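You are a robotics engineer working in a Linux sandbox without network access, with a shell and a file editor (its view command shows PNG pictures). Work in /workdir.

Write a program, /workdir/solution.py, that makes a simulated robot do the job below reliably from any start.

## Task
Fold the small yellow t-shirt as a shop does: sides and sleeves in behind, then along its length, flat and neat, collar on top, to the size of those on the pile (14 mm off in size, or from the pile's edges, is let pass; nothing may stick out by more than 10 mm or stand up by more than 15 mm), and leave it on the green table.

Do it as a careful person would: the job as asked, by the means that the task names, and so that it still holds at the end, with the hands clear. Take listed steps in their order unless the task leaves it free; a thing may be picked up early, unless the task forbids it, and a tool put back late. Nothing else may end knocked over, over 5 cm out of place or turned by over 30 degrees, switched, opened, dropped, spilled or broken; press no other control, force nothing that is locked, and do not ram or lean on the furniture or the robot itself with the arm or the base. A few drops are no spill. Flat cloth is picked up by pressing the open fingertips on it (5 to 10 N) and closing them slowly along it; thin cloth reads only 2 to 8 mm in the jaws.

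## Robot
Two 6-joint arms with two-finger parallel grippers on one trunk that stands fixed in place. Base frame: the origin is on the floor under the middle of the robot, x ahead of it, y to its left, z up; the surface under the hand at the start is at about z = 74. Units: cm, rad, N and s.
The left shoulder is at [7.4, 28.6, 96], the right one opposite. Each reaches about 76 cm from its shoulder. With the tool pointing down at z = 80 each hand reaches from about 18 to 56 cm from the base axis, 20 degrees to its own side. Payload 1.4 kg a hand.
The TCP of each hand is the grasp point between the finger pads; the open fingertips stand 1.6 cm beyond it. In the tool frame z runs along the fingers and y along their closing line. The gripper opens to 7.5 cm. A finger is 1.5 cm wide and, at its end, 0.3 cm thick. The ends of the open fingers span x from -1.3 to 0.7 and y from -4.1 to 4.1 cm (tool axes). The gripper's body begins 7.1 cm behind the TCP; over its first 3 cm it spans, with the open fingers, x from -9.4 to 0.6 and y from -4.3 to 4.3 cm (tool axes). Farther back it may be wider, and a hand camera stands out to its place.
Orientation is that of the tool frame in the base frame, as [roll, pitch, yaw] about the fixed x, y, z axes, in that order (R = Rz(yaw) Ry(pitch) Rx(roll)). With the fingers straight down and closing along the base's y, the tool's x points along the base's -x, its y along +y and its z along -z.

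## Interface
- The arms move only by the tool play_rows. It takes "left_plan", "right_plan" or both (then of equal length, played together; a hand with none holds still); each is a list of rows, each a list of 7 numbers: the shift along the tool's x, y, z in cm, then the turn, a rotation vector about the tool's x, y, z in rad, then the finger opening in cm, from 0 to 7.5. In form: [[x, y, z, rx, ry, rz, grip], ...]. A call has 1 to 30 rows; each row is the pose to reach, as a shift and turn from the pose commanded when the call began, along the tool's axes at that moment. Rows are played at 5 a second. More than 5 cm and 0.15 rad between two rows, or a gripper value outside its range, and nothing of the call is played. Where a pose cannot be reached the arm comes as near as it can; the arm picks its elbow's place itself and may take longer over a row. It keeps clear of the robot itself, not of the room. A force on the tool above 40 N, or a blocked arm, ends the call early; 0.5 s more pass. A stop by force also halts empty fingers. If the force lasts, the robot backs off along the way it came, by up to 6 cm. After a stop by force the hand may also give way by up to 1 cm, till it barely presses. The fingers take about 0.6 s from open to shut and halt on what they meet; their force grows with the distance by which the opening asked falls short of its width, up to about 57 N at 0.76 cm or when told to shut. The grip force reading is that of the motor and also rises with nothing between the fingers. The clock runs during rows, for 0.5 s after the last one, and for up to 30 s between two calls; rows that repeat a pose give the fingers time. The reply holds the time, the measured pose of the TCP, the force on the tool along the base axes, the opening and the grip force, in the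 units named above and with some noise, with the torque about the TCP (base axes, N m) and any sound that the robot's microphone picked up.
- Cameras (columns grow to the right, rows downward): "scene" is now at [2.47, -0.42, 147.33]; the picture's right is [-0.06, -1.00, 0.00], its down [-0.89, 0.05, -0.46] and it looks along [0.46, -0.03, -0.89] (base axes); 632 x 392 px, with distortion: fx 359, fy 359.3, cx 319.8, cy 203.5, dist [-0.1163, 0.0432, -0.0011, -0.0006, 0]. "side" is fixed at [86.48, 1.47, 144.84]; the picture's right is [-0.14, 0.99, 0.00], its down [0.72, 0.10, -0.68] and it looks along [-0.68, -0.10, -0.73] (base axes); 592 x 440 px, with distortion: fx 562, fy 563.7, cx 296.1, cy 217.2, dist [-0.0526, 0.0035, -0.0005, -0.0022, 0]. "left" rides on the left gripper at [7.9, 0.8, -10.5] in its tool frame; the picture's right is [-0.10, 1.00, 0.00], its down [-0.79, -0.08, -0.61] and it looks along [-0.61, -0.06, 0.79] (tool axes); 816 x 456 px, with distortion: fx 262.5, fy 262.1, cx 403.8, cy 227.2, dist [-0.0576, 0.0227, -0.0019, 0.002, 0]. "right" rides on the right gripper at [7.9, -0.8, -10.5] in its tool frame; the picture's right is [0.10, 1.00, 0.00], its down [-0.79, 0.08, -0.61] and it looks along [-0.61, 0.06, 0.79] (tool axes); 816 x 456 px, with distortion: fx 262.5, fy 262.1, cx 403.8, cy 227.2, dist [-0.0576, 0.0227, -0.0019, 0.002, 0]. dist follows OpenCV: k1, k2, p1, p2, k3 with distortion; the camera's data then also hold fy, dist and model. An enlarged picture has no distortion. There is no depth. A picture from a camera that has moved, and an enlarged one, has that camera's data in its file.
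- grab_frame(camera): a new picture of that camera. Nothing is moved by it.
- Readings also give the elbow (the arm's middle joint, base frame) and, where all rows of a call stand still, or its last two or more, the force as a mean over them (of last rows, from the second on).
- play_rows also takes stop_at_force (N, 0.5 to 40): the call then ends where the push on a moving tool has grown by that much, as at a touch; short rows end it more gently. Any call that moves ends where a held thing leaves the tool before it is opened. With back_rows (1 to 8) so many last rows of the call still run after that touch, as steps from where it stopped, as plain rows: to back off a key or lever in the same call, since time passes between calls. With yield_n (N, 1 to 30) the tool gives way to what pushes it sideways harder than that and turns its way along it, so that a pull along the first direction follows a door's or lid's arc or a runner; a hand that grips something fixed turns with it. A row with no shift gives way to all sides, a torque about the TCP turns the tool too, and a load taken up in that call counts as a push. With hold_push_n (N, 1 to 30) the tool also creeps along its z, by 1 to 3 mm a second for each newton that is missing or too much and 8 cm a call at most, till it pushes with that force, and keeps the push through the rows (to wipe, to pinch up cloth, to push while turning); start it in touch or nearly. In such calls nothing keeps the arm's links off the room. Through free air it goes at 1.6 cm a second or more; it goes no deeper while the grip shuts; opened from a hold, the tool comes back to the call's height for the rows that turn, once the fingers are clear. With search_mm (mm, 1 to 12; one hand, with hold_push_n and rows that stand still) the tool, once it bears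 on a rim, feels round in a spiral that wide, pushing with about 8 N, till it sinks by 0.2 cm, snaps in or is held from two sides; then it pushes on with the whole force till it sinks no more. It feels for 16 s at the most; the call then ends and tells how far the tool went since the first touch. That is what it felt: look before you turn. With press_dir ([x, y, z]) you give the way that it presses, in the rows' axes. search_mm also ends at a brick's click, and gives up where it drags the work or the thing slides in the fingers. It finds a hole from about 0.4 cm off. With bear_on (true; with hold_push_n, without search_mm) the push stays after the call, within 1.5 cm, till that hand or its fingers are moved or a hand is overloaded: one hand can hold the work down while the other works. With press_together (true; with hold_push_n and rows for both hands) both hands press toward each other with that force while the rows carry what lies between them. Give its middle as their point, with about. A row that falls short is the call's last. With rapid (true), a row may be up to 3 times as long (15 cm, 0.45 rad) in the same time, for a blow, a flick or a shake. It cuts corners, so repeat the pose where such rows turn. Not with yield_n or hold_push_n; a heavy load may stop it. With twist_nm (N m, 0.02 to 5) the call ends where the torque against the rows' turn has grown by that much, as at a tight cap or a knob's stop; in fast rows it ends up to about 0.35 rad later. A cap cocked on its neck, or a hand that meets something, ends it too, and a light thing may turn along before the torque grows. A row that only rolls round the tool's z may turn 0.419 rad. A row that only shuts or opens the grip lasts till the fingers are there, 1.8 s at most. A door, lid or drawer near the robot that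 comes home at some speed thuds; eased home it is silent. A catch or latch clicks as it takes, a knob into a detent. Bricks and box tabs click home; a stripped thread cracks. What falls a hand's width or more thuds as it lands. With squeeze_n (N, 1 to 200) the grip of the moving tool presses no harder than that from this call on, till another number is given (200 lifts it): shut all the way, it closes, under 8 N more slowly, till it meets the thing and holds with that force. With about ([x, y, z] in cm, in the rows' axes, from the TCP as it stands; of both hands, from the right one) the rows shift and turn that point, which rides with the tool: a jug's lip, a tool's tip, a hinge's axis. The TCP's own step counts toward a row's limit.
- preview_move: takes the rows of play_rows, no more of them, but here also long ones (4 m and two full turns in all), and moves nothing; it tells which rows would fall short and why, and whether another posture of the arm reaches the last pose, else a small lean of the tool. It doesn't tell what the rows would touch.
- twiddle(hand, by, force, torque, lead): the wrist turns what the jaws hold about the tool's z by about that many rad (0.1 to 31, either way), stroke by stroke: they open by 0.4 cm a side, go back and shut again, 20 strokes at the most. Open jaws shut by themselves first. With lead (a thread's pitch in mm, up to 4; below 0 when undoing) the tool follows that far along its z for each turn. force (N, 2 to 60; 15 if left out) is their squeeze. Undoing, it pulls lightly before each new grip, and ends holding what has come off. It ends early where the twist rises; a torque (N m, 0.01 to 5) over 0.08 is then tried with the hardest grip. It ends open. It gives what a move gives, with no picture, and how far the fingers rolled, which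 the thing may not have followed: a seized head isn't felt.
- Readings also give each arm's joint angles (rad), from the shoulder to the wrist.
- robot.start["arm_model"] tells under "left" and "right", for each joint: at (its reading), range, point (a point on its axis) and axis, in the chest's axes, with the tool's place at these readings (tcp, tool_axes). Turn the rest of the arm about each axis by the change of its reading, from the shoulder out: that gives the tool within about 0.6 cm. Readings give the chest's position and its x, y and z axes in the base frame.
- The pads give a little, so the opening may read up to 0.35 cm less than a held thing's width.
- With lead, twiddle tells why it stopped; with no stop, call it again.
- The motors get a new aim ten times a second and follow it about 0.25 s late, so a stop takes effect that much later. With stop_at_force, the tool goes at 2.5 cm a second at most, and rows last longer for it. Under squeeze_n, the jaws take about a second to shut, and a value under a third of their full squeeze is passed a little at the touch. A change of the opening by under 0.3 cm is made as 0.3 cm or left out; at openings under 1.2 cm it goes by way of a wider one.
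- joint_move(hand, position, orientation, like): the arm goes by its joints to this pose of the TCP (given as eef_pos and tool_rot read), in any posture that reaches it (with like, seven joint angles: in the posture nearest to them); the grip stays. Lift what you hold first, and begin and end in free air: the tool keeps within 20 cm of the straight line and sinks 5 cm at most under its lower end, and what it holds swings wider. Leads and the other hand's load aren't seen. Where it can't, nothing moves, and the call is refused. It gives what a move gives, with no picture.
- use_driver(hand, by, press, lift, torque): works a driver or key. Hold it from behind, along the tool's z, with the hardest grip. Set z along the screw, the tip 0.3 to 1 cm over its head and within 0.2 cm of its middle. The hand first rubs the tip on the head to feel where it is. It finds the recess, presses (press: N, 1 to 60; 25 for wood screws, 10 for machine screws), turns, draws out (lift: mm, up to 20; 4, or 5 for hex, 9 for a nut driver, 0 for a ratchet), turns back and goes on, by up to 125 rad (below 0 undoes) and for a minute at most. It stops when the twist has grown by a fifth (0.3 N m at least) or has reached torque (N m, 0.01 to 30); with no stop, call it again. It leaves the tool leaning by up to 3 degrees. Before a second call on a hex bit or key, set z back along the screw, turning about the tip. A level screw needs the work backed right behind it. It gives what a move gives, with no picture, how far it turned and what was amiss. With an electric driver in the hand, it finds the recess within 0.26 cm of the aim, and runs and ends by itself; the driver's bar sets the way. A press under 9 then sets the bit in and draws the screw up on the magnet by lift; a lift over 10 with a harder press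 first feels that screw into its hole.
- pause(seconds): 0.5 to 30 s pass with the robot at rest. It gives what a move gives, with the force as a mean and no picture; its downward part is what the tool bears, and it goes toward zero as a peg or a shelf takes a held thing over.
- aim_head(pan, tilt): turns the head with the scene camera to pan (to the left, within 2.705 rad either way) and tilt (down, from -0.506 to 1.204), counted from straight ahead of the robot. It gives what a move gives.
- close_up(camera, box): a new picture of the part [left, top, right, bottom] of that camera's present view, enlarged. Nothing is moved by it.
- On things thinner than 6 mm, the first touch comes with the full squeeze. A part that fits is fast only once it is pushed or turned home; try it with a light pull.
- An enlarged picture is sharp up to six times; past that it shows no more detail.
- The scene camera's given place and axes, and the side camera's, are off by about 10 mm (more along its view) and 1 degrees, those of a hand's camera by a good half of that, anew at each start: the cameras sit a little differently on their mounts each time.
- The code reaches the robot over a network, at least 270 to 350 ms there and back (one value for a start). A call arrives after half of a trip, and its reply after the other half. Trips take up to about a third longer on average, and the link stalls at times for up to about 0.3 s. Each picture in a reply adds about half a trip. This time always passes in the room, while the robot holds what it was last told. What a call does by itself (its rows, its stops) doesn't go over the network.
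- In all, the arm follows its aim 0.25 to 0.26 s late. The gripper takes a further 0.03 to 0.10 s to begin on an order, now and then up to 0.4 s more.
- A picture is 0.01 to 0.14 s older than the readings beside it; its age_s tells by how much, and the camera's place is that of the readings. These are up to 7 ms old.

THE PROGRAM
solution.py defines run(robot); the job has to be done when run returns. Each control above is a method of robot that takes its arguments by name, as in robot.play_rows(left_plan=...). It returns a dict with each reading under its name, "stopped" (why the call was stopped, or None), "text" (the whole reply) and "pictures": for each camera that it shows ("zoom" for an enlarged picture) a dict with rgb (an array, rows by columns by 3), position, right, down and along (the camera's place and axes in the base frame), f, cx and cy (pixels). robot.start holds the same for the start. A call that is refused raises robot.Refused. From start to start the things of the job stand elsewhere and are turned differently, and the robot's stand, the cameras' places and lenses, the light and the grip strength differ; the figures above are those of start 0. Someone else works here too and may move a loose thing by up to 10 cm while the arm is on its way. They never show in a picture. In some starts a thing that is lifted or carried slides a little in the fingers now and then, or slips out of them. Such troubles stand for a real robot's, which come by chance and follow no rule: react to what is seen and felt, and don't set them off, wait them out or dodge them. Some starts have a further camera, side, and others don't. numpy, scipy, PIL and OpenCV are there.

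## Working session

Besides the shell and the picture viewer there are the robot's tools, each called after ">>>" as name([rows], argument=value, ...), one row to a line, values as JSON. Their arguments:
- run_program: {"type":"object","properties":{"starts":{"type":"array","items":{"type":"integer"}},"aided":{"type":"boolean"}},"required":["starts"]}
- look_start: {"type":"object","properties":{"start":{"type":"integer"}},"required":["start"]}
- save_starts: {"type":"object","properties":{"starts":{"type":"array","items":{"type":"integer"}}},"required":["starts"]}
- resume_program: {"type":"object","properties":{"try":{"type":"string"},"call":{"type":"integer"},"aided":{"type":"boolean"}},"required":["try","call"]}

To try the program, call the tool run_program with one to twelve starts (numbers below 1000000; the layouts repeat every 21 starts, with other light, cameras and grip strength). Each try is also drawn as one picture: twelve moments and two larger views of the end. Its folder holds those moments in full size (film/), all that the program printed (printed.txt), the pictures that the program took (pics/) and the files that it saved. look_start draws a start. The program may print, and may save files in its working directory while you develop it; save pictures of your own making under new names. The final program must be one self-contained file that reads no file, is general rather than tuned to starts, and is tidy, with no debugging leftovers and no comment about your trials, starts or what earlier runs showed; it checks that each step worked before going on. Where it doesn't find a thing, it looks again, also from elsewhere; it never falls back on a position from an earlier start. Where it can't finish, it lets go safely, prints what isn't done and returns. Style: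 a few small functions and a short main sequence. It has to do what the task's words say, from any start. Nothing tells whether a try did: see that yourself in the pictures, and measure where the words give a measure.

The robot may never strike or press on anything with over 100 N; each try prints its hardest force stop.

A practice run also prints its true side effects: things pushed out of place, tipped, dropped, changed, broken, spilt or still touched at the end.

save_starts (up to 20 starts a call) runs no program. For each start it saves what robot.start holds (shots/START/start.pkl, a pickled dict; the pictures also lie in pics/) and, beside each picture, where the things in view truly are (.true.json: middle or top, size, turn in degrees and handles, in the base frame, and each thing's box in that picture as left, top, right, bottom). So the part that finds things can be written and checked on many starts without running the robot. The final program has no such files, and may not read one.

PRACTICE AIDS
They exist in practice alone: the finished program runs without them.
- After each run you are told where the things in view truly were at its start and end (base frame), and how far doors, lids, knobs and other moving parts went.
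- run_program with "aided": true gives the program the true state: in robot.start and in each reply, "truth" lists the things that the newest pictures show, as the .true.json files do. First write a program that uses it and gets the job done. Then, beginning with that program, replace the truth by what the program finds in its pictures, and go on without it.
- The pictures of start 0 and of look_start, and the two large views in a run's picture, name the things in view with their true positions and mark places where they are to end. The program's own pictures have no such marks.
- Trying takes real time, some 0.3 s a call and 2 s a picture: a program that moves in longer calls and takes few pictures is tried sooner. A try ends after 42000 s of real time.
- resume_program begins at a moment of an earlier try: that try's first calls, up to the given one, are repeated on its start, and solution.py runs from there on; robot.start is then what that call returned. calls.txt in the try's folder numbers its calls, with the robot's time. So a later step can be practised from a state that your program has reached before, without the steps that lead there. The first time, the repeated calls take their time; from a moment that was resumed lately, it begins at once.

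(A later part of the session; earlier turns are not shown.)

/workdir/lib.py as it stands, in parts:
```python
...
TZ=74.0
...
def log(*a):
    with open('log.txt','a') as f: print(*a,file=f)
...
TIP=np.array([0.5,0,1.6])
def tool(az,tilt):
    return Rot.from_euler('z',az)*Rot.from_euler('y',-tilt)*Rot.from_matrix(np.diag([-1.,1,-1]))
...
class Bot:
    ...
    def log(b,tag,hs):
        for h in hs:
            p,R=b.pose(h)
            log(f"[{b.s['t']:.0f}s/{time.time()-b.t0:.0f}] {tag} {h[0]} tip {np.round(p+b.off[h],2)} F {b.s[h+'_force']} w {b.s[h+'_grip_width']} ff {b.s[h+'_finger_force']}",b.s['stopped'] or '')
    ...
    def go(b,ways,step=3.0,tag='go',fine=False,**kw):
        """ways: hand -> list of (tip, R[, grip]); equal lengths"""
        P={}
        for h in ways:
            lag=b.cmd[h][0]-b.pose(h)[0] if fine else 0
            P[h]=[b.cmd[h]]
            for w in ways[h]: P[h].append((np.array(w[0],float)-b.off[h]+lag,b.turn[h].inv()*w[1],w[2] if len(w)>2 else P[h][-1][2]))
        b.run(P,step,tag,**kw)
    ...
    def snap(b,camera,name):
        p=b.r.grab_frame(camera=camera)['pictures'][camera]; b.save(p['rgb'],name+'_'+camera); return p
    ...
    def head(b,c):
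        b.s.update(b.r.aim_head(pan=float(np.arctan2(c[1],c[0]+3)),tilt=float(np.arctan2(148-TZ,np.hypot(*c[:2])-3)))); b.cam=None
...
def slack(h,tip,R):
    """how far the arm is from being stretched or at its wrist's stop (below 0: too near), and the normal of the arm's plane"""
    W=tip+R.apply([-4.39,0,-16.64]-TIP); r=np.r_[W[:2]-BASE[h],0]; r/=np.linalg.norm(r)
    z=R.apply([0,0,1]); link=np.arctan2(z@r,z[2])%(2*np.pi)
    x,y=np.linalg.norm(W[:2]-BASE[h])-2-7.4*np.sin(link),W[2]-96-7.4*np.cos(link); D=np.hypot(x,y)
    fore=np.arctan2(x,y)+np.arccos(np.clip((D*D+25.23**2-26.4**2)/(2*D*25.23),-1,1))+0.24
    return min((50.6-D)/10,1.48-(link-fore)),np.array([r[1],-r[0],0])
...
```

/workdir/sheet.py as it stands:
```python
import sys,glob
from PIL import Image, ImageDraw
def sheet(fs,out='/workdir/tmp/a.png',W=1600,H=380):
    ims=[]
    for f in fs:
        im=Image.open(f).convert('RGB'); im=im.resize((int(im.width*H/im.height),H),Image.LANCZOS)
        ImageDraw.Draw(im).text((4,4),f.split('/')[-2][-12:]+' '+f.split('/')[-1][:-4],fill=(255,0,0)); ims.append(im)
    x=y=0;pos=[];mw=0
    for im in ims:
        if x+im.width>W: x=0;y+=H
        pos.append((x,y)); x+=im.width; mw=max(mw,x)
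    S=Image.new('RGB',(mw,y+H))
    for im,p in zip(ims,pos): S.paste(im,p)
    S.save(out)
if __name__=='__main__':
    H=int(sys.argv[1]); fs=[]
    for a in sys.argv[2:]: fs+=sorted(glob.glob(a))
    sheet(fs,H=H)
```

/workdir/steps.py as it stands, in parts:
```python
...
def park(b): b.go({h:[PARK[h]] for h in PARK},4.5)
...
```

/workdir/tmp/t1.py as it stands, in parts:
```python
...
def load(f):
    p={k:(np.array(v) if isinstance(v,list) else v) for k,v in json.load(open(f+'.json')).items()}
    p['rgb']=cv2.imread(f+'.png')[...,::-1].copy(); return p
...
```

```bash
cd /workdir && cat steps.py && cat exp.py && cat ids.py | head -30 && cat mk.sh rep.py
```

```text
UP=np.array([0,0,1.]); I=Rot.identity(); H='right'
def V(v): return np.r_[v,0]
def park(b): b.go({h:[PARK[h]] for h in PARK},4.5)
def view(b,F,name=None,half=26):
    P=outline(b.zoom(F(17,0),half,name),TZ+0.4); return P[np.linalg.norm(P-F(17,0)[:2],axis=1)<36]
def survey(b):
    park(b); b.head([48,-15]); p=b.r.grab_frame(camera='scene')['pictures']['scene']; b.cam=p
    P=outline(p,one=True); c=(P.min(0)+P.max(0))/2; z=b.zoom(c,27,'start'); F,q=find_shirt(outline(z,TZ+0.4,True)); b.fix=calibrate(z,F)
    b.ref=outline(corrected(z,*b.fix),TZ+0.4,True); F,q=fit(b.ref,densify(SHAPE),Frame(*F.x[:3]))
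    b.edge,pile=table_map(corrected(p,*b.fix),F); b.pile=pile[:,1].max(); b.F=F
    log('SURVEY',F.x,round(q,2),'edge',round(b.edge,1),'pile',round(b.pile,1))
    b.go({H:[(F(12,0,14),tool(F.th,0.1))]},4.5); b.sight(H,b.ref)
def track(b,P,F,keep=lambda a,s:a>-99):
    ref=b.F.local(b.ref); ref=ref[keep(*ref.T)]; return fit(P[keep(*F.local(P).T)],ref,F,sig=(1.5,0.6,0.25))
def relook(b,F,name,keep=lambda a,s:a>-99):
    park(b); P=view(b,F,name,28); G,q=track(b,P,F,keep); b.F,b.ref=G,P
    log('   RELOOK',name,G.x,'off',G.x-F.x,round(q,2)); return G
def press(b,P,R,w,top=0.0,back=np.zeros(3)):
    b.go({H:[(P+UP*(top+8),R,w),(P+UP*(top+4),R)]},4,'over'); b.sight(H,b.ref)
    b.go({H:[(P+UP*(top+2),R)]},1,'near',fine=True)
    b.go({H:[(P+UP*(top+0.5),R),(P+UP*(top-1.2)+back*1.2,R)]},0.8,'press',fine=True)
    for i in range(2):
        if b.s[H+'_force'][2]<4.5: b.by(H,[((back-UP)*.5,w),(back-UP,w)],tag='more')
def between(F,G,k,about):
    """the frame part way from F to G, turning about the shirt's point `about`"""
    th=F.th+(G.th-F.th)*k; c=F(*about)[:2]*(1-k)+G(*about)[:2]*k
    return Frame(*(c-Frame(0,0,th)(*about)[:2]),th)
def slide(b,G,at,turn,name,w=7.5,speed=1.5,about=None,top=0):
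    F=b.F; log('SLIDE',F.x,'to',G.x); pose=lambda F:eased(H,F(*at),tool(F.th+turn,0),0.1)
    R=pose(F); z=R.apply([0,0,1]); press(b,F(*at),R,w,top,back=-z*[1,1,0]/abs(z[2])); b.snap(H,name+'_press')
    got=F.local(b.at(H)[None])[0]; lag=b.cmd[H][0]-b.pose(H)[0]; z=b.at(H)[2]-TZ; lag[:2]=0
    n=int(max(abs(G.th-F.th)*20,np.linalg.norm(G(*at)-F(*at)))/speed)+1; way=[between(F,G,k/n,about or at) for k in range(1,n+1)]
    b.go({H:[(f(*got,z)+lag,pose(f)) for f in way]},3,'slide')
    rest=(G(*got)-b.at(H))*[1,1,0]
    if np.linalg.norm(rest)>0.5: b.by(H,[(rest,w)],1,'rest')
    b.go({H:[(b.at(H)+UP*1,pose(G)),(b.at(H)+UP*8,pose(G))]},3,'lift')
    return relook(b,G,name)
def side_line(P,F,sg):
    """where the fold lies at the hem and at the shoulder; nan where it is hidden"""
    a,s=F.local(P).T; s=s*sg; k=(s>4)&(s<13.8)
    at=lambda t,d=1.5:np.median(s[k&(np.abs(a-t)<d)]) if (k&(np.abs(a-t)<d)).sum()>4 else np.nan
    log('      prof',np.array([at(t) for t in range(3,32,4)]).round(1))
    return np.array([at(2.5),at(28.5,2.5)])
def pinch(b,P,R,out,w,top=0.0,pin=1.6,n=6,name='p'):
    """P: where the inner finger goes; out: unit vector to the outer finger"""
    z=R.apply([0,0,1]); press(b,P+out*w/2,R,w,top,back=-z*[1,1,0]/abs(z[2]))
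    got=b.at(H)-out*w/2; b.snap(H,name+'press')
    b.by(H,[(-out*pin*(w-g)/2,g) for g in list(np.linspace(w,0,n+1)[1:])+[0]],tag='shut')
    return got
def settle(b,P,R,tol=0.3,n=3,tag='settle'):
    for i in range(n):
        b.go({H:[(P,R)]},1.0,tag,fine=True)
        if np.linalg.norm((b.at(H)-P)*[1,1,0.5])<tol: break
def aim(P,az,L=I,most=0.6):
    for t in np.arange(0.1,most+0.01,0.05):
        if slack(H,P-0,L*tool(az,t))[0]>0.08: break
    return t
def release(b,R,way,sweep):
    back=-R.apply([0,0,1]); back=way*(back@way)+UP*back[2]
    if sweep: b.by(H,[(UP*0.3,1.0),(UP*0.6+way*0.5,1.6),(UP*0.9+way*5,1.6),(UP*7+way*7,1.6)],2,'free')
    else: b.by(H,[(UP*0.5,1.0),(UP*1.2+back*0.5,2.0),(UP*1.5+back*3,2.0),(UP*6+back*4,2.0)],2.5,'free')
def side_fold(b,sg,want=(8.15,8.15),a=26.0,s=19.4,w=4.0,dip=2.0,lean=0.45,high=0.55,z=1.5,yaw=0.0,sweep=False,end=(-0.3,1.7),up=1.0,name='side'):
    F=b.F; fl=np.mean(want); L=lambda k:Rot.from_rotvec(V(F.u)*sg*lean*k)
    t0=aim(F(a,sg*(s+2),1),F.th+yaw); t1=aim(F(a+1.5,sg*(2*fl-s),3),F.th,L(1),0.5)
    R=lambda k,l=0.3:L(k*l)*tool(F.th+yaw*(1-k),min(0.6,t0+(t1-t0)*k+0.3*np.sin(np.pi*k)))
    log('FOLD',sg,'tilts',round(t0,2),round(t1,2),a,s,'dip',dip,'high',high,'yaw',yaw,'lean',lean,'sweep',sweep,'end',end,'up',up)
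    b.go({H:[(F(a,sg*(2*fl-s),9),R(1,.6),w)]},4.5); b.sight(H,b.ref); place=b.off[H],b.turn[H]
    out=R(0).apply([0,sg,0]); got=F.local(pinch(b,F(a,sg*s),R(0),out,w,name=name)[None])[0]; a,s=got[0],abs(got[1])
    r=s-fl; arc=lambda t:(F(a-dip*np.interp(t/np.pi,[0,.5,.8,1],[0,.55,1,.8]),sg*(fl+(r-3.5*t/np.pi)*np.cos(t)),1.5+(z+up-1.5)*t/np.pi+high*r*np.sin(t)),R(t/np.pi))
    b.go({H:[(b.at(H)+UP*2,R(0))]+[arc(t) for t in(0.6,1.0,1.4)]},3,'rise')
    keep=lambda a,s:(sg*s<5)
    F2,q=track(b,view(b,F),F,keep); log('   PICK',got,'shift',F2.x-F.x,round(q,2)); F=F2
    b.off[H],b.turn[H]=place
    b.go({H:[arc(t) for t in(1.8,2.2,2.55,2.85)]},3,'fall')
    b.go({H:[(F(a+0.2,sg*(2*fl-s+2.6),z+up),R(1))]},1.5,'land',fine=True)
    for i in range(5):
        P=view(b,F); F,q=track(b,P,F,keep); line=side_line(P,F,sg); A,S=F.local(b.at(H)[None])[0]*[1,sg]
        log('   HELD',round(A-a,2),round(S-(2*fl-s),2),'z',round(b.at(H)[2]-TZ,1),'LINE',line,round(q,2))
        e=line[0]-(want[0]-0.35)
        if not e>0.25 or i==4: break
        d=min(1.2,e/1.9); settle(b,F(A+d,sg*(S-0.35*d),z+up),R(1),n=2)
    settle(b,F(a+end[0],sg*(2*fl-s+end[1]),z),R(1,1),n=2); A,S=F.local(b.at(H)[None])[0]*[1,sg]; log('   END',round(A-a,2),round(S-(2*fl-s),2))
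    release(b,R(1,1),-sg*V(F.v),sweep); F=relook(b,F,name,keep); line=side_line(b.ref,F,sg); log('   DONE',name,line)
    oblique(b,F(24,0),name+'_side')
    return line
def last_fold(b,a=32.85,to=3.4,w=4.0,high=0.6,lean=0.45,z=2.6,sweep=False,name='E'):
    F=b.F; P=F.local(b.ref); mid=lambda lo,hi:np.mean(np.percentile(P[(P[:,0]>lo)&(P[:,0]<hi),1],[10,90])); s0,s1=mid(20,31),mid(2,14)
    az=F.th-np.pi/2; L=lambda k:Rot.from_rotvec(-V(F.v)*lean*k)
    t0=aim(F(a+2,s0,1),az); R=lambda k:L(k)*tool(az,t0); log('LAST',F.x,'tilt',t0,'mid',round(s0,2),round(s1,2),'high',high,'lean',lean)
    b.go({H:[(F(to,s1,11),R(1),w)]},4.5); b.sight(H,b.ref); place=b.off[H],b.turn[H]
    got=F.local(pinch(b,F(a,s0),R(0),V(F.u),w,name=name)[None])[0]; b.snap(H,name+'shut'); to+=a-got[0]; s1+=got[1]-s0; a,s0=got
    r=(a-to)/2; arc=lambda t:(F(to+r+r*np.cos(t),s0+(s1-s0)*t/np.pi,1.5+(z-1.5)*t/np.pi+high*r*np.sin(t)),R((t/np.pi)**2))
    b.go({H:[(b.at(H)+UP*2,R(0))]+[arc(t) for t in(0.4,0.7,1.0,1.3)]},3,'rise'); oblique(b,F(20,0),name+'_mid',20)
    keep=lambda a,s:a<13
    F2,q=track(b,view(b,F,name+'_mid'),F,keep); log('   PICK',got,'shift',F2.x-F.x,round(q,2)); F=F2
    b.off[H],b.turn[H]=place
    b.go({H:[arc(t) for t in(1.6,1.9,2.2,2.5,2.8)]},3,'fall'); settle(b,*arc(np.pi),n=2); view(b,F,name+'_held'); b.snap(H,name+'held')
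    release(b,R(1),-V(F.u),sweep); park(b); P=view(b,F,name); oblique(b,F(9,0),name+'_side')
    Q=F.local(P); log('   FINAL rect',np.round(cv2.minAreaRect(P.astype(np.float32))[1],1),Q.min(0),Q.max(0))
def oblique(b,c,name,half=14):
    if 'side' not in b.r.start['pictures']: return
    p=b.r.start['pictures']['side']; u,v=project(p,c); k=half*p['f']/np.linalg.norm(c-p['position'])
    b.save(b.r.close_up(camera='side',box=[int(max(0,u-k)),int(max(0,v-k)),int(min(p['rgb'].shape[1],u+k)),int(min(p['rgb'].shape[0],v+k))])['pictures']['zoom']['rgb'],name)
def run(robot):
    i=[1,3,5,7,11,13,15,17,0,10,14,19].index(start_id(robot))
    b=Bot(robot); survey(b); kw=dict(up=[1.0,3.0][i%2],dip=[2.0,1.0][i//2%2])
    slide(b,Frame(b.edge+1.0,max(-21,b.pile+27),0),(11,0),np.pi/2,'A')
    line=side_fold(b,-1,name='R',**kw)
    slide(b,Frame(b.edge+1.0,max(-28,b.pile+12),0),(17,1.5),0,'B',w=4)
    side_fold(b,1,z=2.2,yaw=0.15,name='L',**kw)
    slide(b,Frame(b.edge+12,max(-36,b.pile+3),np.pi/2),(30,0),0,'T',w=0,about=(10,0),top=0.8)
    last_fold(b,high=[0.6,0.95][i//4%2 if i<8 else i%2])
IDS={(35.89, 24.5): 3, (34.77, 18.98): 184, (26.81, 5.77): 8, (32.88, 7.31): 5, (30.74, 12.9): 17, (35.91, 16.41): 79, (36.35, 15.75): 9, (26.49, 7.7): 2, (26.31, 6.64): 11, (36.34, 15.93): 13, (26.74, 6.84): 6, (30.5, 13.5): 163, (33.79, 21.43): 14, (35.36, 17.88): 19, (34.17, 20.1): 205, (34.04, 19.97): 100, (30.74, 13.03): 268, (36.32, 23.1): 142, (34.92, 18.66): 7, (26.79, 6.34): 0, (28.55, 17.18): 121, (33.08, 21.51): 226, (25.7, 8.82): 10, (33.12, 21.88): 18, (34.76, 18.84): 15, (28.65, 17.05): 58, (35.77, 16.73): 37, (34.96, 18.9): 12, (35.92, 16.34): 16, (26.38, 6.72): 4, (32.2, 8.74): 1, (32.62, 22.22): 247}
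def start_id(robot): return IDS[tuple(robot.start['left_eef_pos'][:2])]
#!/bin/bash
cd /workdir; cat lib.py ids.py steps.py ${1:-exp.py} > solution.py; python3 -m py_compile solution.py
import sys,glob,re
from sheet import sheet
run=sys.argv[1]; names=sys.argv[2].split(','); pat=sys.argv[3] if len(sys.argv)>3 else None
ds=sorted(glob.glob(f'runs/{run}_start*'),key=lambda d:int(d.split('start')[1]))
for d in ds:
    if pat:
        L=open(d+'/log.txt').read().split('\n'); out=[]
        for l in L:
            m=re.search(r"truth (\S+) .*'top_z': ([0-9.]+)",l)
            if m:
                if m[1] in names: out.append(f'{m[1]}:z{float(m[2])-74:.1f}')
            elif re.search(pat,l): out.append(re.sub(r'\s+',' ',l.strip())[:90])
        print(d.split('start')[1],'|'.join(out))
from PIL import Image, ImageDraw
n=len(ds); w=min(330,1600//n); S=Image.new('RGB',(w*n,w*len(names)))
for i,d in enumerate(ds):
    for j,nm in enumerate(names):
        f=sorted(glob.glob(f'{d}/v[0-9][0-9]_{nm}.png'))
        if f:
            im=Image.open(f[-1]).convert('RGB'); W,H=im.size; c=min(W,H)*0.42; im=im.crop((int(W/2-c),int(H/2-c),int(W/2+c),int(H/2+c))).resize((w,w),Image.LANCZOS)
            ImageDraw.Draw(im).text((3,3),d.split('start')[1]+' '+nm,fill=(255,0,0)); S.paste(im,(i*w,j*w))
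S.save('tmp/a.png')
```

```bash
cd /workdir && python3 rep.py 013 R,B,L,T,E && ls runs/013_start5 && cat runs/013_start5/calls.txt | cut -c1-100 | tail -70 && cat sheet.py kin.py tmp/t1.py
```

```text
calls.txt
film
film.png
log.txt
pics
printed.txt
solution.py
v01_start.png
v02_A_press_right.png
v03_A.png
v04_Rpress_right.png
v05_R.png
v06_R_side.png
v07_B_press_right.png
v08_B.png
v09_Lpress_right.png
v10_L.png
v11_L_side.png
v12_T_press_right.png
v13_T.png
v14_Epress_right.png
v15_Eshut_right.png
v16_E_mid.png
v17_E_mid.png
v18_E_held.png
v19_Eheld_right.png
v20_E.png
v21_E_side.png
41 63.3 s close_up
42 67.1 s play_rows
43 67.4 s grab_frame
44 69.2 s play_rows
45 71.2 s play_rows
46 71.5 s grab_frame
47 73.5 s play_rows
48 74.8 s play_rows
49 76.5 s play_rows
50 79.5 s play_rows
51 79.8 s close_up
52 83.5 s play_rows
53 83.8 s grab_frame
54 86.5 s play_rows
55 86.8 s grab_frame
56 88.8 s play_rows
57 90.6 s play_rows
58 90.9 s grab_frame
59 93.4 s play_rows
60 95.8 s play_rows
61 96.2 s close_up
62 98.4 s play_rows
63 99.7 s play_rows
64 100.1 s close_up
65 101.5 s play_rows
66 101.8 s close_up
67 103.0 s play_rows
68 103.4 s close_up
69 104.6 s play_rows
70 105.7 s play_rows
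71 106.0 s close_up
72 107.2 s play_rows
73 108.4 s play_rows
74 108.8 s close_up
75 110.6 s play_rows
76 111.7 s play_rows
77 113.9 s play_rows
78 117.1 s play_rows
79 117.5 s close_up
80 118.1 s close_up
81 122.1 s play_rows
82 122.3 s grab_frame
83 123.7 s play_rows
84 125.9 s play_rows
85 126.2 s grab_frame
86 131.5 s play_rows
87 132.5 s play_rows
88 134.1 s play_rows
89 139.3 s play_rows
90 139.7 s close_up
91 142.4 s play_rows
92 142.8 s grab_frame
93 145.8 s play_rows
94 146.1 s grab_frame
95 147.9 s play_rows
96 150.1 s play_rows
97 150.4 s grab_frame
98 152.8 s play_rows
99 153.2 s grab_frame
100 156.2 s play_rows
101 156.5 s close_up
102 157.0 s close_up
103 160.0 s play_rows
104 161.7 s play_rows
105 162.1 s close_up
106 162.6 s grab_frame
107 165.0 s play_rows
108 167.2 s play_rows
109 167.5 s close_up
110 168.1 s close_up
import sys,glob
from PIL import Image, ImageDraw
def sheet(fs,out='/workdir/tmp/a.png',W=1600,H=380):
    ims=[]
    for f in fs:
        im=Image.open(f).convert('RGB'); im=im.resize((int(im.width*H/im.height),H),Image.LANCZOS)
        ImageDraw.Draw(im).text((4,4),f.split('/')[-2][-12:]+' '+f.split('/')[-1][:-4],fill=(255,0,0)); ims.append(im)
    x=y=0;pos=[];mw=0
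    for im in ims:
        if x+im.width>W: x=0;y+=H
        pos.append((x,y)); x+=im.width; mw=max(mw,x)
    S=Image.new('RGB',(mw,y+H))
    for im,p in zip(ims,pos): S.paste(im,p)
    S.save(out)
if __name__=='__main__':
    H=int(sys.argv[1]); fs=[]
    for a in sys.argv[2:]: fs+=sorted(glob.glob(a))
    sheet(fs,H=H)
import numpy as np, pickle
from scipy.spatial.transform import Rotation as Rot
class Arm:
    def __init__(s, m, chest=(0,0,96.0)):
        idx=[0,1,3,4,5,6]
        s.at=np.array(m['at'])[idx]; s.rng=np.array(m['range'])[idx]
        s.p=np.array(m['point'])[idx]+chest; s.a=np.array(m['axis'])[idx]; s.a/=np.linalg.norm(s.a,axis=1)[:,None]
        s.tcp=np.array(m['tcp'])+chest; s.R=np.array(m['tool_axes']).T
    def fk(s,q,jac=False):
        R=np.eye(3); t=np.zeros(3); P=[];A=[]
        for p,a,d in zip(s.p,s.a,q-s.at):
            P.append(R@p+t);A.append(R@a)
            Ri=Rot.from_rotvec(a*d).as_matrix()
            t=t+R@(p-Ri@p); R=R@Ri
        x=R@s.tcp+t
        if jac:
            P=np.array(P);A=np.array(A)
            return x,R@s.R,np.vstack([np.cross(A,x-P).T,A.T]),P
        return x,R@s.R
    def ik(s,x,R,q=None,n=60):
        q=s.at.copy() if q is None else q.copy()
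        for i in range(n):
            xx,RR,J,_=s.fk(q,True)
            e=np.r_[x-xx,20*Rot.from_matrix(R@RR.T).as_rotvec()]
            if np.linalg.norm(e)<0.02: break
            J=J*np.array([1,1,1,20,20,20])[:,None]
            d=np.linalg.solve(J.T@J+1.0*np.eye(6),J.T@e)
            d*=min(1,0.4/np.abs(d).max())
            q=np.clip(q+d,s.rng[:,0],s.rng[:,1])
        return q,np.linalg.norm(e)
def tool(az,tilt):
    return Rot.from_euler('z',az).as_matrix()@Rot.from_euler('y',-tilt).as_matrix()@np.diag([-1.,1,-1])
def load(s=0):
    d=pickle.load(open(f'/workdir/shots/{s}/start.pkl','rb'))
    return {h:Arm(d['arm_model'][h]) for h in('left','right')}
if __name__=='__main__':
    A=load()['right']
    for z in (75.5,82,90):
      for tilt in range(-15,90,15):
        ok=[]
        q=None
        for r in np.arange(20,80,1.0):
            q,e=A.ik(np.array([6+r,-30,z]),tool(0,np.radians(tilt)),q)
            if e<0.1: ok.append(r); qq=q
        print(z,tilt,(min(ok),max(ok),np.round(qq,2)) if ok else None)
import sys; sys.path.insert(0,'/workdir')
from lib import *
import json,pickle
def load(f):
    p={k:(np.array(v) if isinstance(v,list) else v) for k,v in json.load(open(f+'.json')).items()}
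    p['rgb']=cv2.imread(f+'.png')[...,::-1].copy(); return p
if __name__=='__main__':
    p=load('/workdir/runs/005_start19/pics/004_zoom')
    im=ortho(p,(45,-11),26,0.05)
    f=cv2.GaussianBlur(im.astype(np.float32),(0,0),1.5)
    m=((f[...,0]>f[...,1]*0.98)&(f[...,2]<0.62*f[...,1])).astype(np.uint8)
    c=max(cv2.findContours(m,cv2.RETR_EXTERNAL,cv2.CHAIN_APPROX_NONE)[0],key=len)
    a=cv2.approxPolyDP(c,4,True)[:,0]
    print(np.round(np.c_[45+26-a[:,1]*0.05,-11+26-a[:,0]*0.05],1))
    for s in range(20):
        d=pickle.load(open(f'/workdir/shots/{s}/start.pkl','rb'))
        o=[o for o in json.load(open(f'/workdir/shots/{s}/pics/000_scene.true.json'))['things'] if 'yellow' in o['name']][0]
        hem,u,v=shirt_truth({'truth':[o]})
        out=[]
        for cam in('scene','right','left'):
            p=d['pictures'][cam]
            def col(P):
                uv=project(p,[np.r_[q,74] for q in P]).astype(int); H,W=p['rgb'].shape[:2]
                uv=uv[(uv[:,0]>=0)&(uv[:,0]<W)&(uv[:,1]>=0)&(uv[:,1]<H)]
                return np.median(p['rgb'][uv[:,1],uv[:,0]],0).astype(int)
            out.append(f"{cam} {col([hem+a*u+s*v for a in range(3,9) for s in range(-8,10)])} {col([hem+a*u+s*v for a in range(5,14) for s in range(20,24)])}")
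        print(s,*out)
    ims=[cv2.resize(pickle.load(open(f'/workdir/shots/{s}/start.pkl','rb'))['pictures']['right']['rgb'],None,fx=.5,fy=.5,interpolation=cv2.INTER_AREA) for s in range(16)]
    print([pickle.load(open(f'/workdir/shots/{s}/start.pkl','rb'))['pictures']['right']['rgb'].shape for s in range(20)])
    ims=[cv2.resize(i,(408,228)) for i in ims]
    cv2.imwrite('/workdir/tmp/a.png',np.vstack([np.hstack(ims[i:i+4]) for i in range(0,16,4)])[...,::-1])
```

View /workdir/start0/pics/000_side.png

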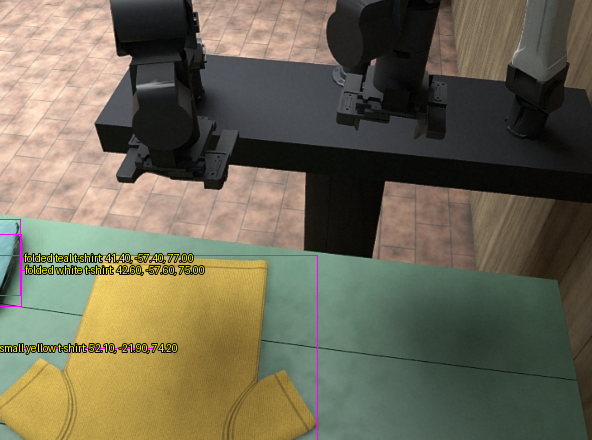

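View /workdir/tmp/a.png

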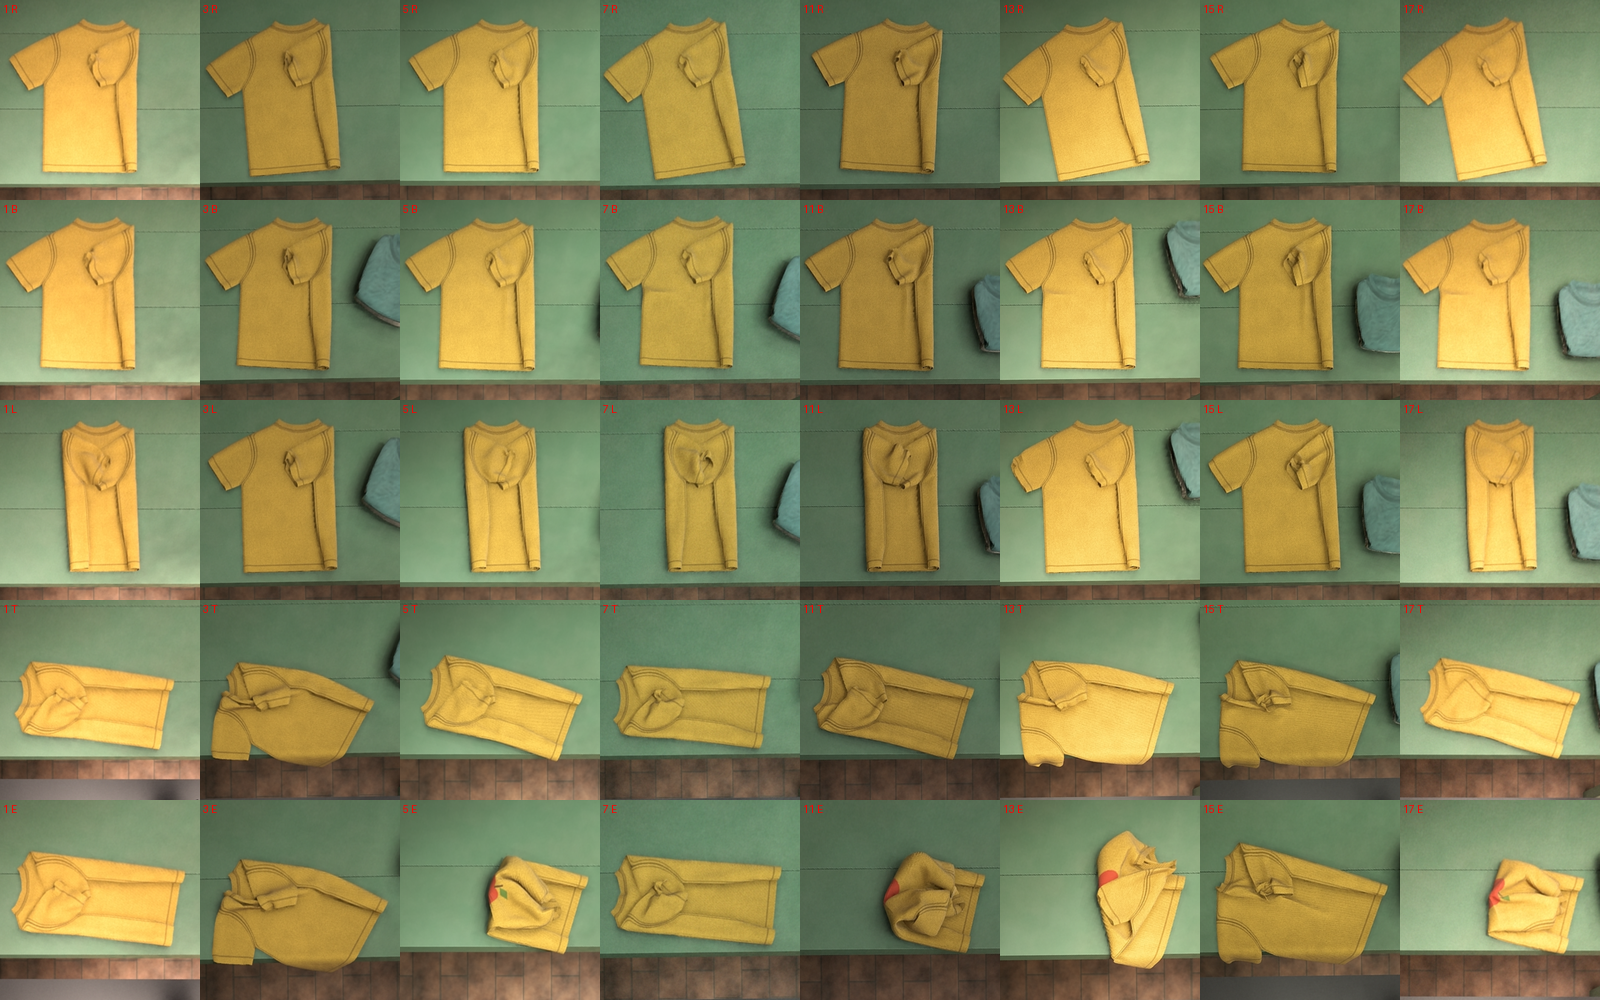

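```bash
cd /workdir
cat > exp_dry.py <<'E'
def rows(b,h,poses):
    p0,R0,_=b.cmd[h]; t0=p0-R0.apply(TIP)
    return [[float(v) for v in np.r_[R0.inv().apply(p-R.apply(TIP)-t0),(R0.inv()*R).as_rotvec(),4.0]] for p,R in poses]
SG={'left':1,'right':-1}
def run(robot):
    b=Bot(robot); park(b); b.head([45,0])
    def pose(h,x,s,z,az,t,lean=0): return np.array([x,SG[h]*s,TZ+z]),Rot.from_rotvec([0,-lean,0])*tool(-SG[h]*np.radians(az),t)
    b.go({h:[pose(h,52,10,12,60,0.6)+(4.0,)] for h in SG},4.5)
    for c in [(60,6,1,60,.6),(60,5,1,60,.6),(60,4,1,60,.6),(60,6,1,45,.6),(60,6,1,45,.5),(60,5,1,45,.5),(60,6,1,30,.5),(58,6,1,75,.6),(58,5,1,75,.6),(56,6,1,90,.5),(56,5,1,90,.5),(56,6,1,90,.4),(58,5.5,18,60,.6),(58,5.5,18,60,.6,.3),
              (45,5.5,12,90,.6,.2),(38,6,3,90,.55,.45),(38,6,3,120,.6,.45),(38,6,3,120,.7,.45),(31,6,3,90,.55,.45),(31,6,3,90,.55,.7),(31,6,3,110,.6,.45),(31,6,3,120,.7,.45),(28,6,3,90,.55,.45)]:
        r=robot.preview_move(**{h+'_plan':rows(b,h,[pose(h,*c)]) for h in SG})
        log(c,[round(slack(h,*pose(h,*c))[0],2) for h in SG],r['text'][:300].replace('\n',' / '))
    b.go({h:[pose(h,60,6,6,60,0.6)] for h in SG},3); b.snap('scene','pick'); b.snap('side','pick'); b.snap('left','pick')
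    b.go({h:[pose(h,45,6,12,80,0.6,.2),pose(h,33,6,6,100,0.6,.45)] for h in SG},3); b.snap('scene','place'); b.snap('side','place'); b.snap('left','place')
E
./mk.sh exp_dry.py; python3 -c "
import pickle
for s in range(20):
    d=pickle.load(open(f'shots/{s}/start.pkl','rb')); print(s,'side' in d['pictures'],end=' | ')
print(d['arm_model']['left']['range'])"
```

```text
0 True | 1 True | 2 True | 3 True | 4 True | 5 True | 6 True | 7 True | 8 True | 9 True | 10 True | 11 True | 12 True | 13 True | 14 True | 15 True | 16 True | 17 True | 18 True | 19 True | [[-2.58309, 3.01942], [-1.53589, 2.05949], [0.0, 0.0], [0.03491, 3.05433], [-1.53589, 1.53589], [0.03491, 3.10669], [-2.05949, 2.05949]]
```

>>> run_program(starts=[0], aided=true)

```text
start 0: the program ran to its end; ended at 25 s after 34 calls; force stops 0; side effects: none; picture: runs/014_start0/film.png
truly, at the start (base frame, cm): green table top [64.0, -30.0, 74.0], turned -90.0 degrees; small yellow t-shirt middle [52.1, -21.9, 74.2], its own corners (two of the hem, then the upper outer ends) [[35.4, -37.2, 74.2], [32.5, -10.4, 74.5], [58.6, -0.2, 74.3], [63.0, -41.7, 74.3]], the middle of its top edge [68.1, -20.2, 74.2], 100% lying open; folded teal t-shirt middle [41.4, -57.4, 77.0], turned -83.0 degrees; folded white t-shirt middle [42.6, -57.6, 75.0], turned -85.0 degrees
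truly, at the end (base frame, cm): green table top [64.0, -30.0, 74.0], turned -90.0 degrees; small yellow t-shirt middle [52.1, -21.9, 74.2], its own corners (two of the hem, then the upper outer ends) [[35.4, -37.2, 74.2], [32.5, -10.4, 74.5], [58.6, -0.2, 74.3], [63.0, -41.7, 74.3]], the middle of its top edge [68.1, -20.2, 74.2], 100% lying open
```

```bash
cd /workdir && cat runs/014_start0/log.txt | cut -c1-330; python3 sheet.py 330 'runs/014_start0/v0*'
```

```text
[2s/4] go l tip [30.   24.01 95.93] F [1.9, -0.3, 0.0] w 7.49 ff 0.0 
[2s/4] go r tip [ 18.02 -53.9   96.1 ] F [-1.0, 1.5, -0.4] w 7.49 ff 0.2 
[8s/15] go l tip [51.55 10.4  86.08] F [-3.0, -0.7, -0.2] w 3.99 ff 0.0 
[8s/15] go r tip [ 52.04 -10.18  86.4 ] F [-1.5, -0.7, -0.8] w 3.99 ff 0.1 
(60, 6, 1, 60, 0.6) [np.float64(0.18), np.float64(0.18)] every row is in reach
(60, 5, 1, 60, 0.6) [np.float64(0.15), np.float64(0.15)] every row is in reach
(60, 4, 1, 60, 0.6) [np.float64(0.11), np.float64(0.11)] every row is in reach
(60, 6, 1, 45, 0.6) [np.float64(0.31), np.float64(0.31)] every row is in reach
(60, 6, 1, 45, 0.5) [np.float64(0.08), np.float64(0.08)] every row is in reach
(60, 5, 1, 45, 0.5) [np.float64(0.04), np.float64(0.04)] every row is in reach
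(60, 6, 1, 30, 0.5) [np.float64(0.13), np.float64(0.13)] every row is in reach
(58, 6, 1, 75, 0.6) [np.float64(0.17), np.float64(0.17)] every row is in reach
(58, 5, 1, 75, 0.6) [np.float64(0.14), np.float64(0.14)] every row is in reach
(56, 6, 1, 90, 0.5) [np.float64(0.01), np.float64(0.01)] every row is in reach
(56, 5, 1, 90, 0.5) [np.float64(-0.02), np.float64(-0.02)] every row is in reach
(56, 6, 1, 90, 0.4) [np.float64(-0.08), np.float64(-0.08)] every row is in reach
(58, 5.5, 18, 60, 0.6) [np.float64(-0.06), np.float64(-0.06)] every row is in reach
(58, 5.5, 18, 60, 0.6, 0.3) [np.float64(0.64), np.float64(0.64)] every row is in reach
(45, 5.5, 12, 90, 0.6, 0.2) [np.float64(1.01), np.float64(1.01)] every row is in reach
(38, 6, 3, 90, 0.55, 0.45) [np.float64(1.82), np.float64(1.82)] every row is in reach
(38, 6, 3, 120, 0.6, 0.45) [np.float64(1.38), np.float64(1.38)] every row is in reach
(38, 6, 3, 120, 0.7, 0.45) [np.float64(1.36), np.float64(1.36)] every row is in reach
(31, 6, 3, 90, 0.55, 0.45) [np.float64(1.94), np.float64(1.94)] every row is in reach
(31, 6, 3, 90, 0.55, 0.7) [np.float64(2.36), np.float64(2.36)] every row is in reach
(31, 6, 3, 110, 0.6, 0.45) [np.float64(1.69), np.float64(1.69)] every row is in reach
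(31, 6, 3, 120, 0.7, 0.45) [np.float64(1.53), np.float64(1.53)] every row is in reach
(28, 6, 3, 90, 0.55, 0.45) [np.float64(1.97), np.float64(1.97)] every row is in reach
[18s/36] go l tip [60.41  6.36 80.88] F [-3.4, 1.4, -0.5] w 3.99 ff 0.1 
[18s/36] go r tip [60.3  -6.19 80.68] F [-3.0, -1.6, 0.3] w 3.99 ff 0.0 
[23s/48] go l tip [32.87  6.11 79.53] F [1.0, -0.5, 0.2] w 3.99 ff 0.0 
[23s/48] go r tip [32.97 -6.05 79.85] F [1.8, 0.6, -1.0] w 3.99 ff 0.0 
```

View /workdir/tmp/a.png

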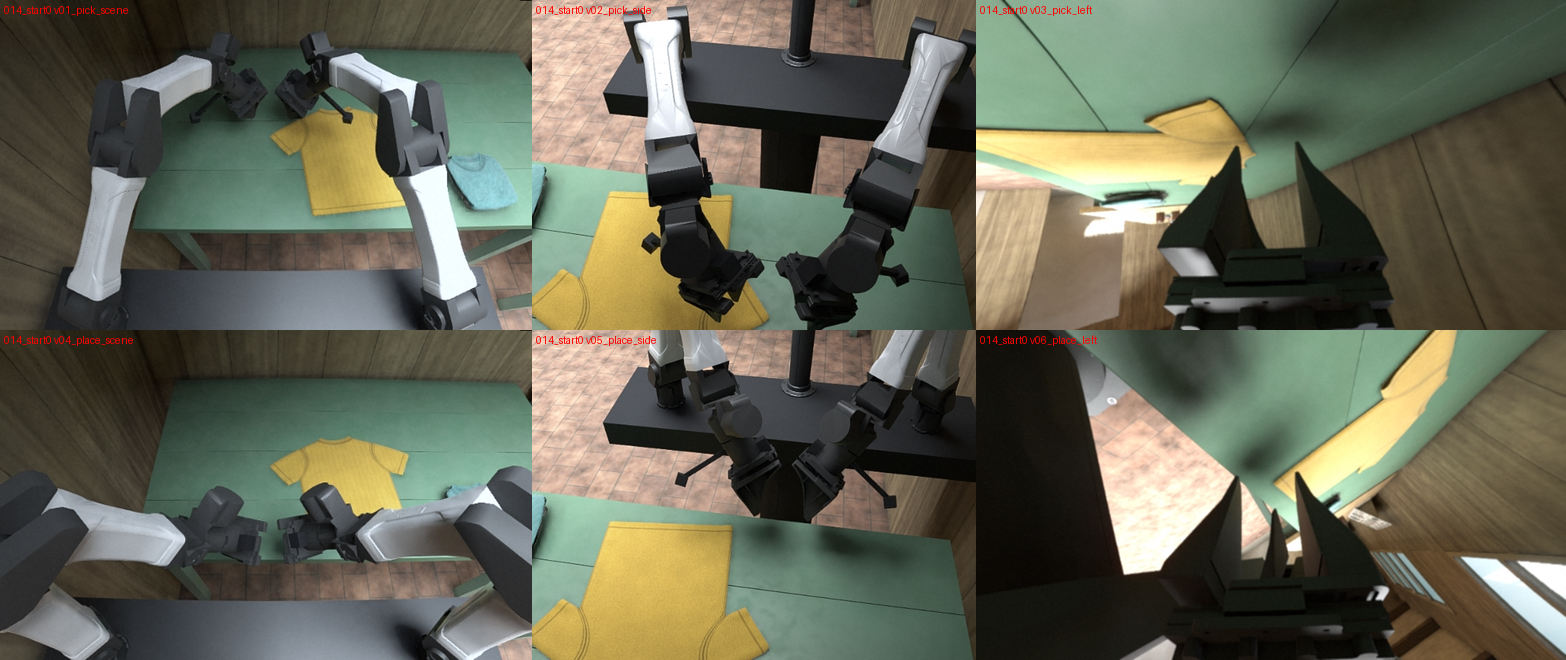

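```bash
cd /workdir && for s in 5 17 13; do echo == $s; grep -E "sight|FOLD|SLIDE|LAST|PICK|tipv" runs/013_start$s/log.txt | cut -c1-130; done; grep -E -A16 "^FOLD 1" runs/013_start13/log.txt | cut -c1-140
```

```text
== 5
   tipv [-8.28  0.5  12.98]
   sight right at [ 46.88 -21.59  88.21] off [-2.07  0.25  0.  ] turn [-1.8  2.6 -2.1] q 1.00 n 232
SLIDE [ 36.94 -22.98   0.07   1.  ] to [ 33.49 -21.     0.     1.  ]
   sight right at [ 47.96 -22.64  79.05] off [-2.33 -0.02 -0.05] turn [-2.2  2.4 -2.4] q 1.00 n 230
FOLD -1 tilts 0.35 0.5 26.0 19.4 dip 1.0 high 0.55 yaw 0.0 lean 0.45 sweep False end (-0.3, 1.7) up 1.0
   sight right at [ 59.79 -17.89  83.34] off [-1.95  0.19 -0.46] turn [-1.   2.1 -2.3] q 1.00 n 253
   sight right at [ 59.36 -41.31  78.14] off [-2.12  1.28 -0.63] turn [ 0.9  3.6 -2.9] q 0.99 n 225
   PICK [ 26.06 -19.64] shift [ 0.4  -0.95  0.    0.  ] 1.0
SLIDE [ 33.65 -21.84   0.01   1.  ] to [ 33.49 -28.     0.     1.  ]
   sight right at [ 50.26 -20.22  78.22] off [-2.1   0.26 -0.22] turn [-1.3  2.9 -2. ] q 1.00 n 224
FOLD 1 tilts 0.5 0.4 26.0 19.4 dip 1.0 high 0.55 yaw 0.15 lean 0.45 sweep False end (-0.3, 1.7) up 1.0
   sight right at [ 59.82 -30.25  82.65] off [-2.07  0.47 -0.6 ] turn [ 0.8  3.6 -2.7] q 0.99 n 283
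   sight right at [59.06 -5.99 79.09] off [-2.17  0.06 -0.63] turn [-1.5  2.7 -1.7] q 1.00 n 295
   PICK [26.81 19.77] shift [0.25 0.21 0.03 0.  ] 1.0
SLIDE [ 33.91 -27.17   0.05   1.  ] to [ 44.49 -36.     1.57   1.  ]
   sight right at [ 64.06 -25.71  77.67] off [-1.52  0.52 -1.15] turn [-0.8  2.1 -2.7] q 0.96 n 252
LAST [ 37.87 -35.63   1.3    1.  ] tilt 0.1 mid -0.16 -0.43 high 0.6 lean 0.45
   sight right at [ 38.42 -32.27  85.57] off [-2.06  0.64 -0.73] turn [ 1.4  3.6 -1.3] q 0.97 n 218
   sight right at [47.05 -3.37 77.96] off [-1.85 -0.42 -0.26] turn [-1.   3.  -1.3] q 1.00 n 330
   PICK [32.83 -0.14] shift [0.41 0.08 0.06 0.  ] 1.0
== 17
   tipv [-7.19  0.55 11.9 ]
   sight right at [51.17 -3.82 87.63] off [ 0.33  1.59 -0.64] turn [-3.1  3.5 -2.1] q 1.00 n 235
SLIDE [38.69 -4.91 -0.04  1.  ] to [ 31.33 -12.46   0.     1.  ]
   sight right at [50.09 -5.59 78.82] off [ 0.71  1.49 -0.5 ] turn [-3.4  2.6 -2.2] q 1.00 n 203
FOLD -1 tilts 0.35 0.5 26.0 19.4 dip 1.0 high 0.55 yaw 0.0 lean 0.45 sweep False end (-0.3, 1.7) up 3.0
   sight right at [56.63 -5.27 83.27] off [ 0.79  1.62 -0.73] turn [-2.6  2.6 -2.6] q 1.00 n 244
   sight right at [ 61.01 -28.09  78.69] off [ 0.2   2.99 -0.7 ] turn [-0.4  4.2 -3.2] q 1.00 n 236
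   PICK [ 26.08 -19.44] shift [ 0.53 -0.78 -0.    0.  ] 0.98
SLIDE [ 32.13 -14.43   0.19   1.  ] to [ 31.33 -27.46   0.     1.  ]
   sight right at [48.52 -9.02 79.39] off [ 0.66  1.9  -0.24] turn [-2.7  3.2 -2.6] q 1.00 n 215
FOLD 1 tilts 0.45 0.3 26.0 19.4 dip 1.0 high 0.55 yaw 0.15 lean 0.45 sweep False end (-0.3, 1.7) up 3.0
   sight right at [ 57.43 -28.55  82.69] off [ 0.46  2.62 -0.55] turn [ 0.9  4.6 -2.7] q 1.00 n 289
   sight right at [56.75 -5.01 78.73] off [ 0.28  1.73 -0.57] turn [-1.5  2.9 -1.4] q 1.00 n 250
   PICK [26.64 19.46] shift [0.37 0.48 0.03 0.  ] 1.0
SLIDE [ 31.97 -25.96   0.05   1.  ] to [ 42.33 -36.     1.57   1.  ]
   sight right at [ 62.56 -24.75  78.68] off [ 0.9   2.45 -1.44] turn [-0.6  4.  -2.8] q 0.98 n 266
LAST [ 36.95 -35.98   1.35   1.  ] tilt 0.1 mid -0.15 0.25 high 0.95 lean 0.45
   sight right at [ 36.8  -31.77  85.74] off [ 0.63  3.3  -0.62] turn [ 2.6  4.3 -1.5] q 0.96 n 227
   sight right at [45.03 -4.05 78.97] off [ 0.87  1.14 -0.14] turn [-0.5  4.6 -0.7] q 1.00 n 305
   PICK [33.1  -0.24] shift [0.88 0.15 0.07 0.  ] 0.89
== 13
   tipv [-8.06  1.3  13.56]
   sight right at [50.48 -7.98 88.57] off [ 0.81  0.45 -0.02] turn [ 1.5 -1.5 -0.9] q 1.00 n 227
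SLIDE [37.49 -7.73 -0.07  1.  ] to [ 31.35 -14.86   0.     1.  ]
   sight right at [48.34 -8.52 78.25] off [ 0.6   0.36 -0.35] turn [ 1.2 -1.1 -1.1] q 1.00 n 242
FOLD -1 tilts 0.35 0.5 26.0 19.4 dip 2.0 high 0.55 yaw 0.0 lean 0.45 sweep False end (-0.3, 1.7) up 3.0
   sight right at [56.56 -7.91 83.82] off [ 0.69  0.57 -0.01] turn [ 1.8 -1.8 -0.6] q 1.00 n 237
   sight right at [ 61.84 -32.67  78.64] off [ 1.17  0.27 -0.01] turn [ 1.9 -1.1 -1. ] q 1.00 n 219
   PICK [ 26.17 -19.39] shift [ 0.5  -0.7  -0.01  0.  ] 0.97
SLIDE [ 32.13 -17.17   0.2    1.  ] to [ 31.35 -28.     0.     1.  ]
   sight right at [ 49.05 -12.3   78.51] off [ 0.89  0.51 -0.27] turn [ 1.3 -1.7 -1.3] q 1.00 n 219
FOLD 1 tilts 0.4 0.35 26.0 19.4 dip 2.0 high 0.55 yaw 0.15 lean 0.45 sweep False end (-0.3, 1.7) up 3.0
   sight right at [ 58.15 -30.98  83.87] off [ 1.1  -0.22  0.  ] turn [ 2.3 -2.1 -0.8] q 1.00 n 285
   sight right at [56.35 -4.78 78.75] off [ 0.73  0.55 -0.09] turn [ 1.8 -1.9 -0.5] q 1.00 n 207
   PICK [26.27 19.52] shift [-0.06 -0.1   0.01  0.  ] 1.0
SLIDE [ 31.82 -28.04   0.06   1.  ] to [ 42.35 -36.     1.57   1.  ]
   sight right at [ 61.53 -25.86  79.85] off [0.86 0.32 0.07] turn [ 1.5 -2.9 -0.6] q 0.95 n 212
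LAST [ 38.57 -34.23   1.38   1.  ] tilt 0.1 mid 3.14 -8.3 high 0.95 lean 0.45
   sight right at [ 47.33 -33.03  85.47] off [ 1.22 -0.03  0.31] turn [ 0.9 -1.7 -1.1] q 0.91 n 221
   sight right at [41.68  1.09 78.18] off [ 0.67  0.29 -0.4 ] turn [ 3.  -0.8 -1. ] q 1.00 n 238
   PICK [32.89  3.17] shift [0.08 0.13 0.01 0.  ] 1.0
FOLD 1 tilts 0.4 0.35 26.0 19.4 dip 2.0 high 0.55 yaw 0.15 lean 0.45 sweep False end (-0.3, 1.7) up 3.0
[85s/1103] go r tip [ 57.94 -30.25  83.59] F [-3.8, 0.8, 1.0] w 3.9 ff 0.0 
   sight right at [ 58.15 -30.98  83.87] off [ 1.1  -0.22  0.  ] turn [ 2.3 -2.1 -0.8] q 1.00 n 285
[88s/1111] over r tip [56.73 -5.55 78.84] F [0.5, 0.3, 0.7] w 3.9 ff 0.1 
   sight right at [56.35 -4.78 78.75] off [ 0.73  0.55 -0.09] turn [ 1.8 -1.9 -0.5] q 1.00 n 207
[91s/1120] near r tip [56.58 -5.51 75.31] F [-3.9, -2.5, -0.4] w 3.9 ff 0.1 
[93s/1146] press r tip [57.   -5.47 74.16] F [2.3, 0.9, 6.2] w 3.9 ff 0.2 
[96s/1217] shut r tip [58.08 -7.51 74.18] F [1.0, 1.5, 4.0] w 0.0 ff 45.3 
[97s/1246] rise r tip [56.99 -8.63 76.93] F [0.6, 0.5, -0.1] w 0.0 ff 45.6 stopped in row 4 (right hand): the held thing left the tool; the 
      ! ['stopped in row 4 (right hand): the held thing left the tool; the commanded pose is now the measured one']
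   PICK [26.27 19.52] shift [-0.06 -0.1   0.01  0.  ] 1.0
[100s/1254] fall r tip [ 56.53 -26.44  81.08] F [-1.8, 0.3, 0.6] w 0.0 ff 45.3 
[102s/1258] land r tip [ 58.1  -27.35  79.18] F [-4.1, -0.3, 0.7] w 0.0 ff 45.7 
      prof [13.7 13.7 13.6 13.6 13.5  nan  nan 12.3]
   HELD 0.02 2.46 z 5.2 LINE [13.75   nan] 1.0
[104s/1265] settle r tip [ 59.38 -27.72  79.23] F [-4.6, 0.3, 0.5] w 0.0 ff 45.3 
      prof [13.8 13.7 13.6 13.6 13.5  nan  nan 12.5]
```

```bash
cd /workdir && python3 sheet.py 300 'runs/013_start[157]/v*Lpress*' 'runs/013_start1[357]/v*Lpress*' 'runs/013_start[157]/v*L_side*' 'runs/013_start1[17]/v*L_side*'
```

```text
(no output)
```

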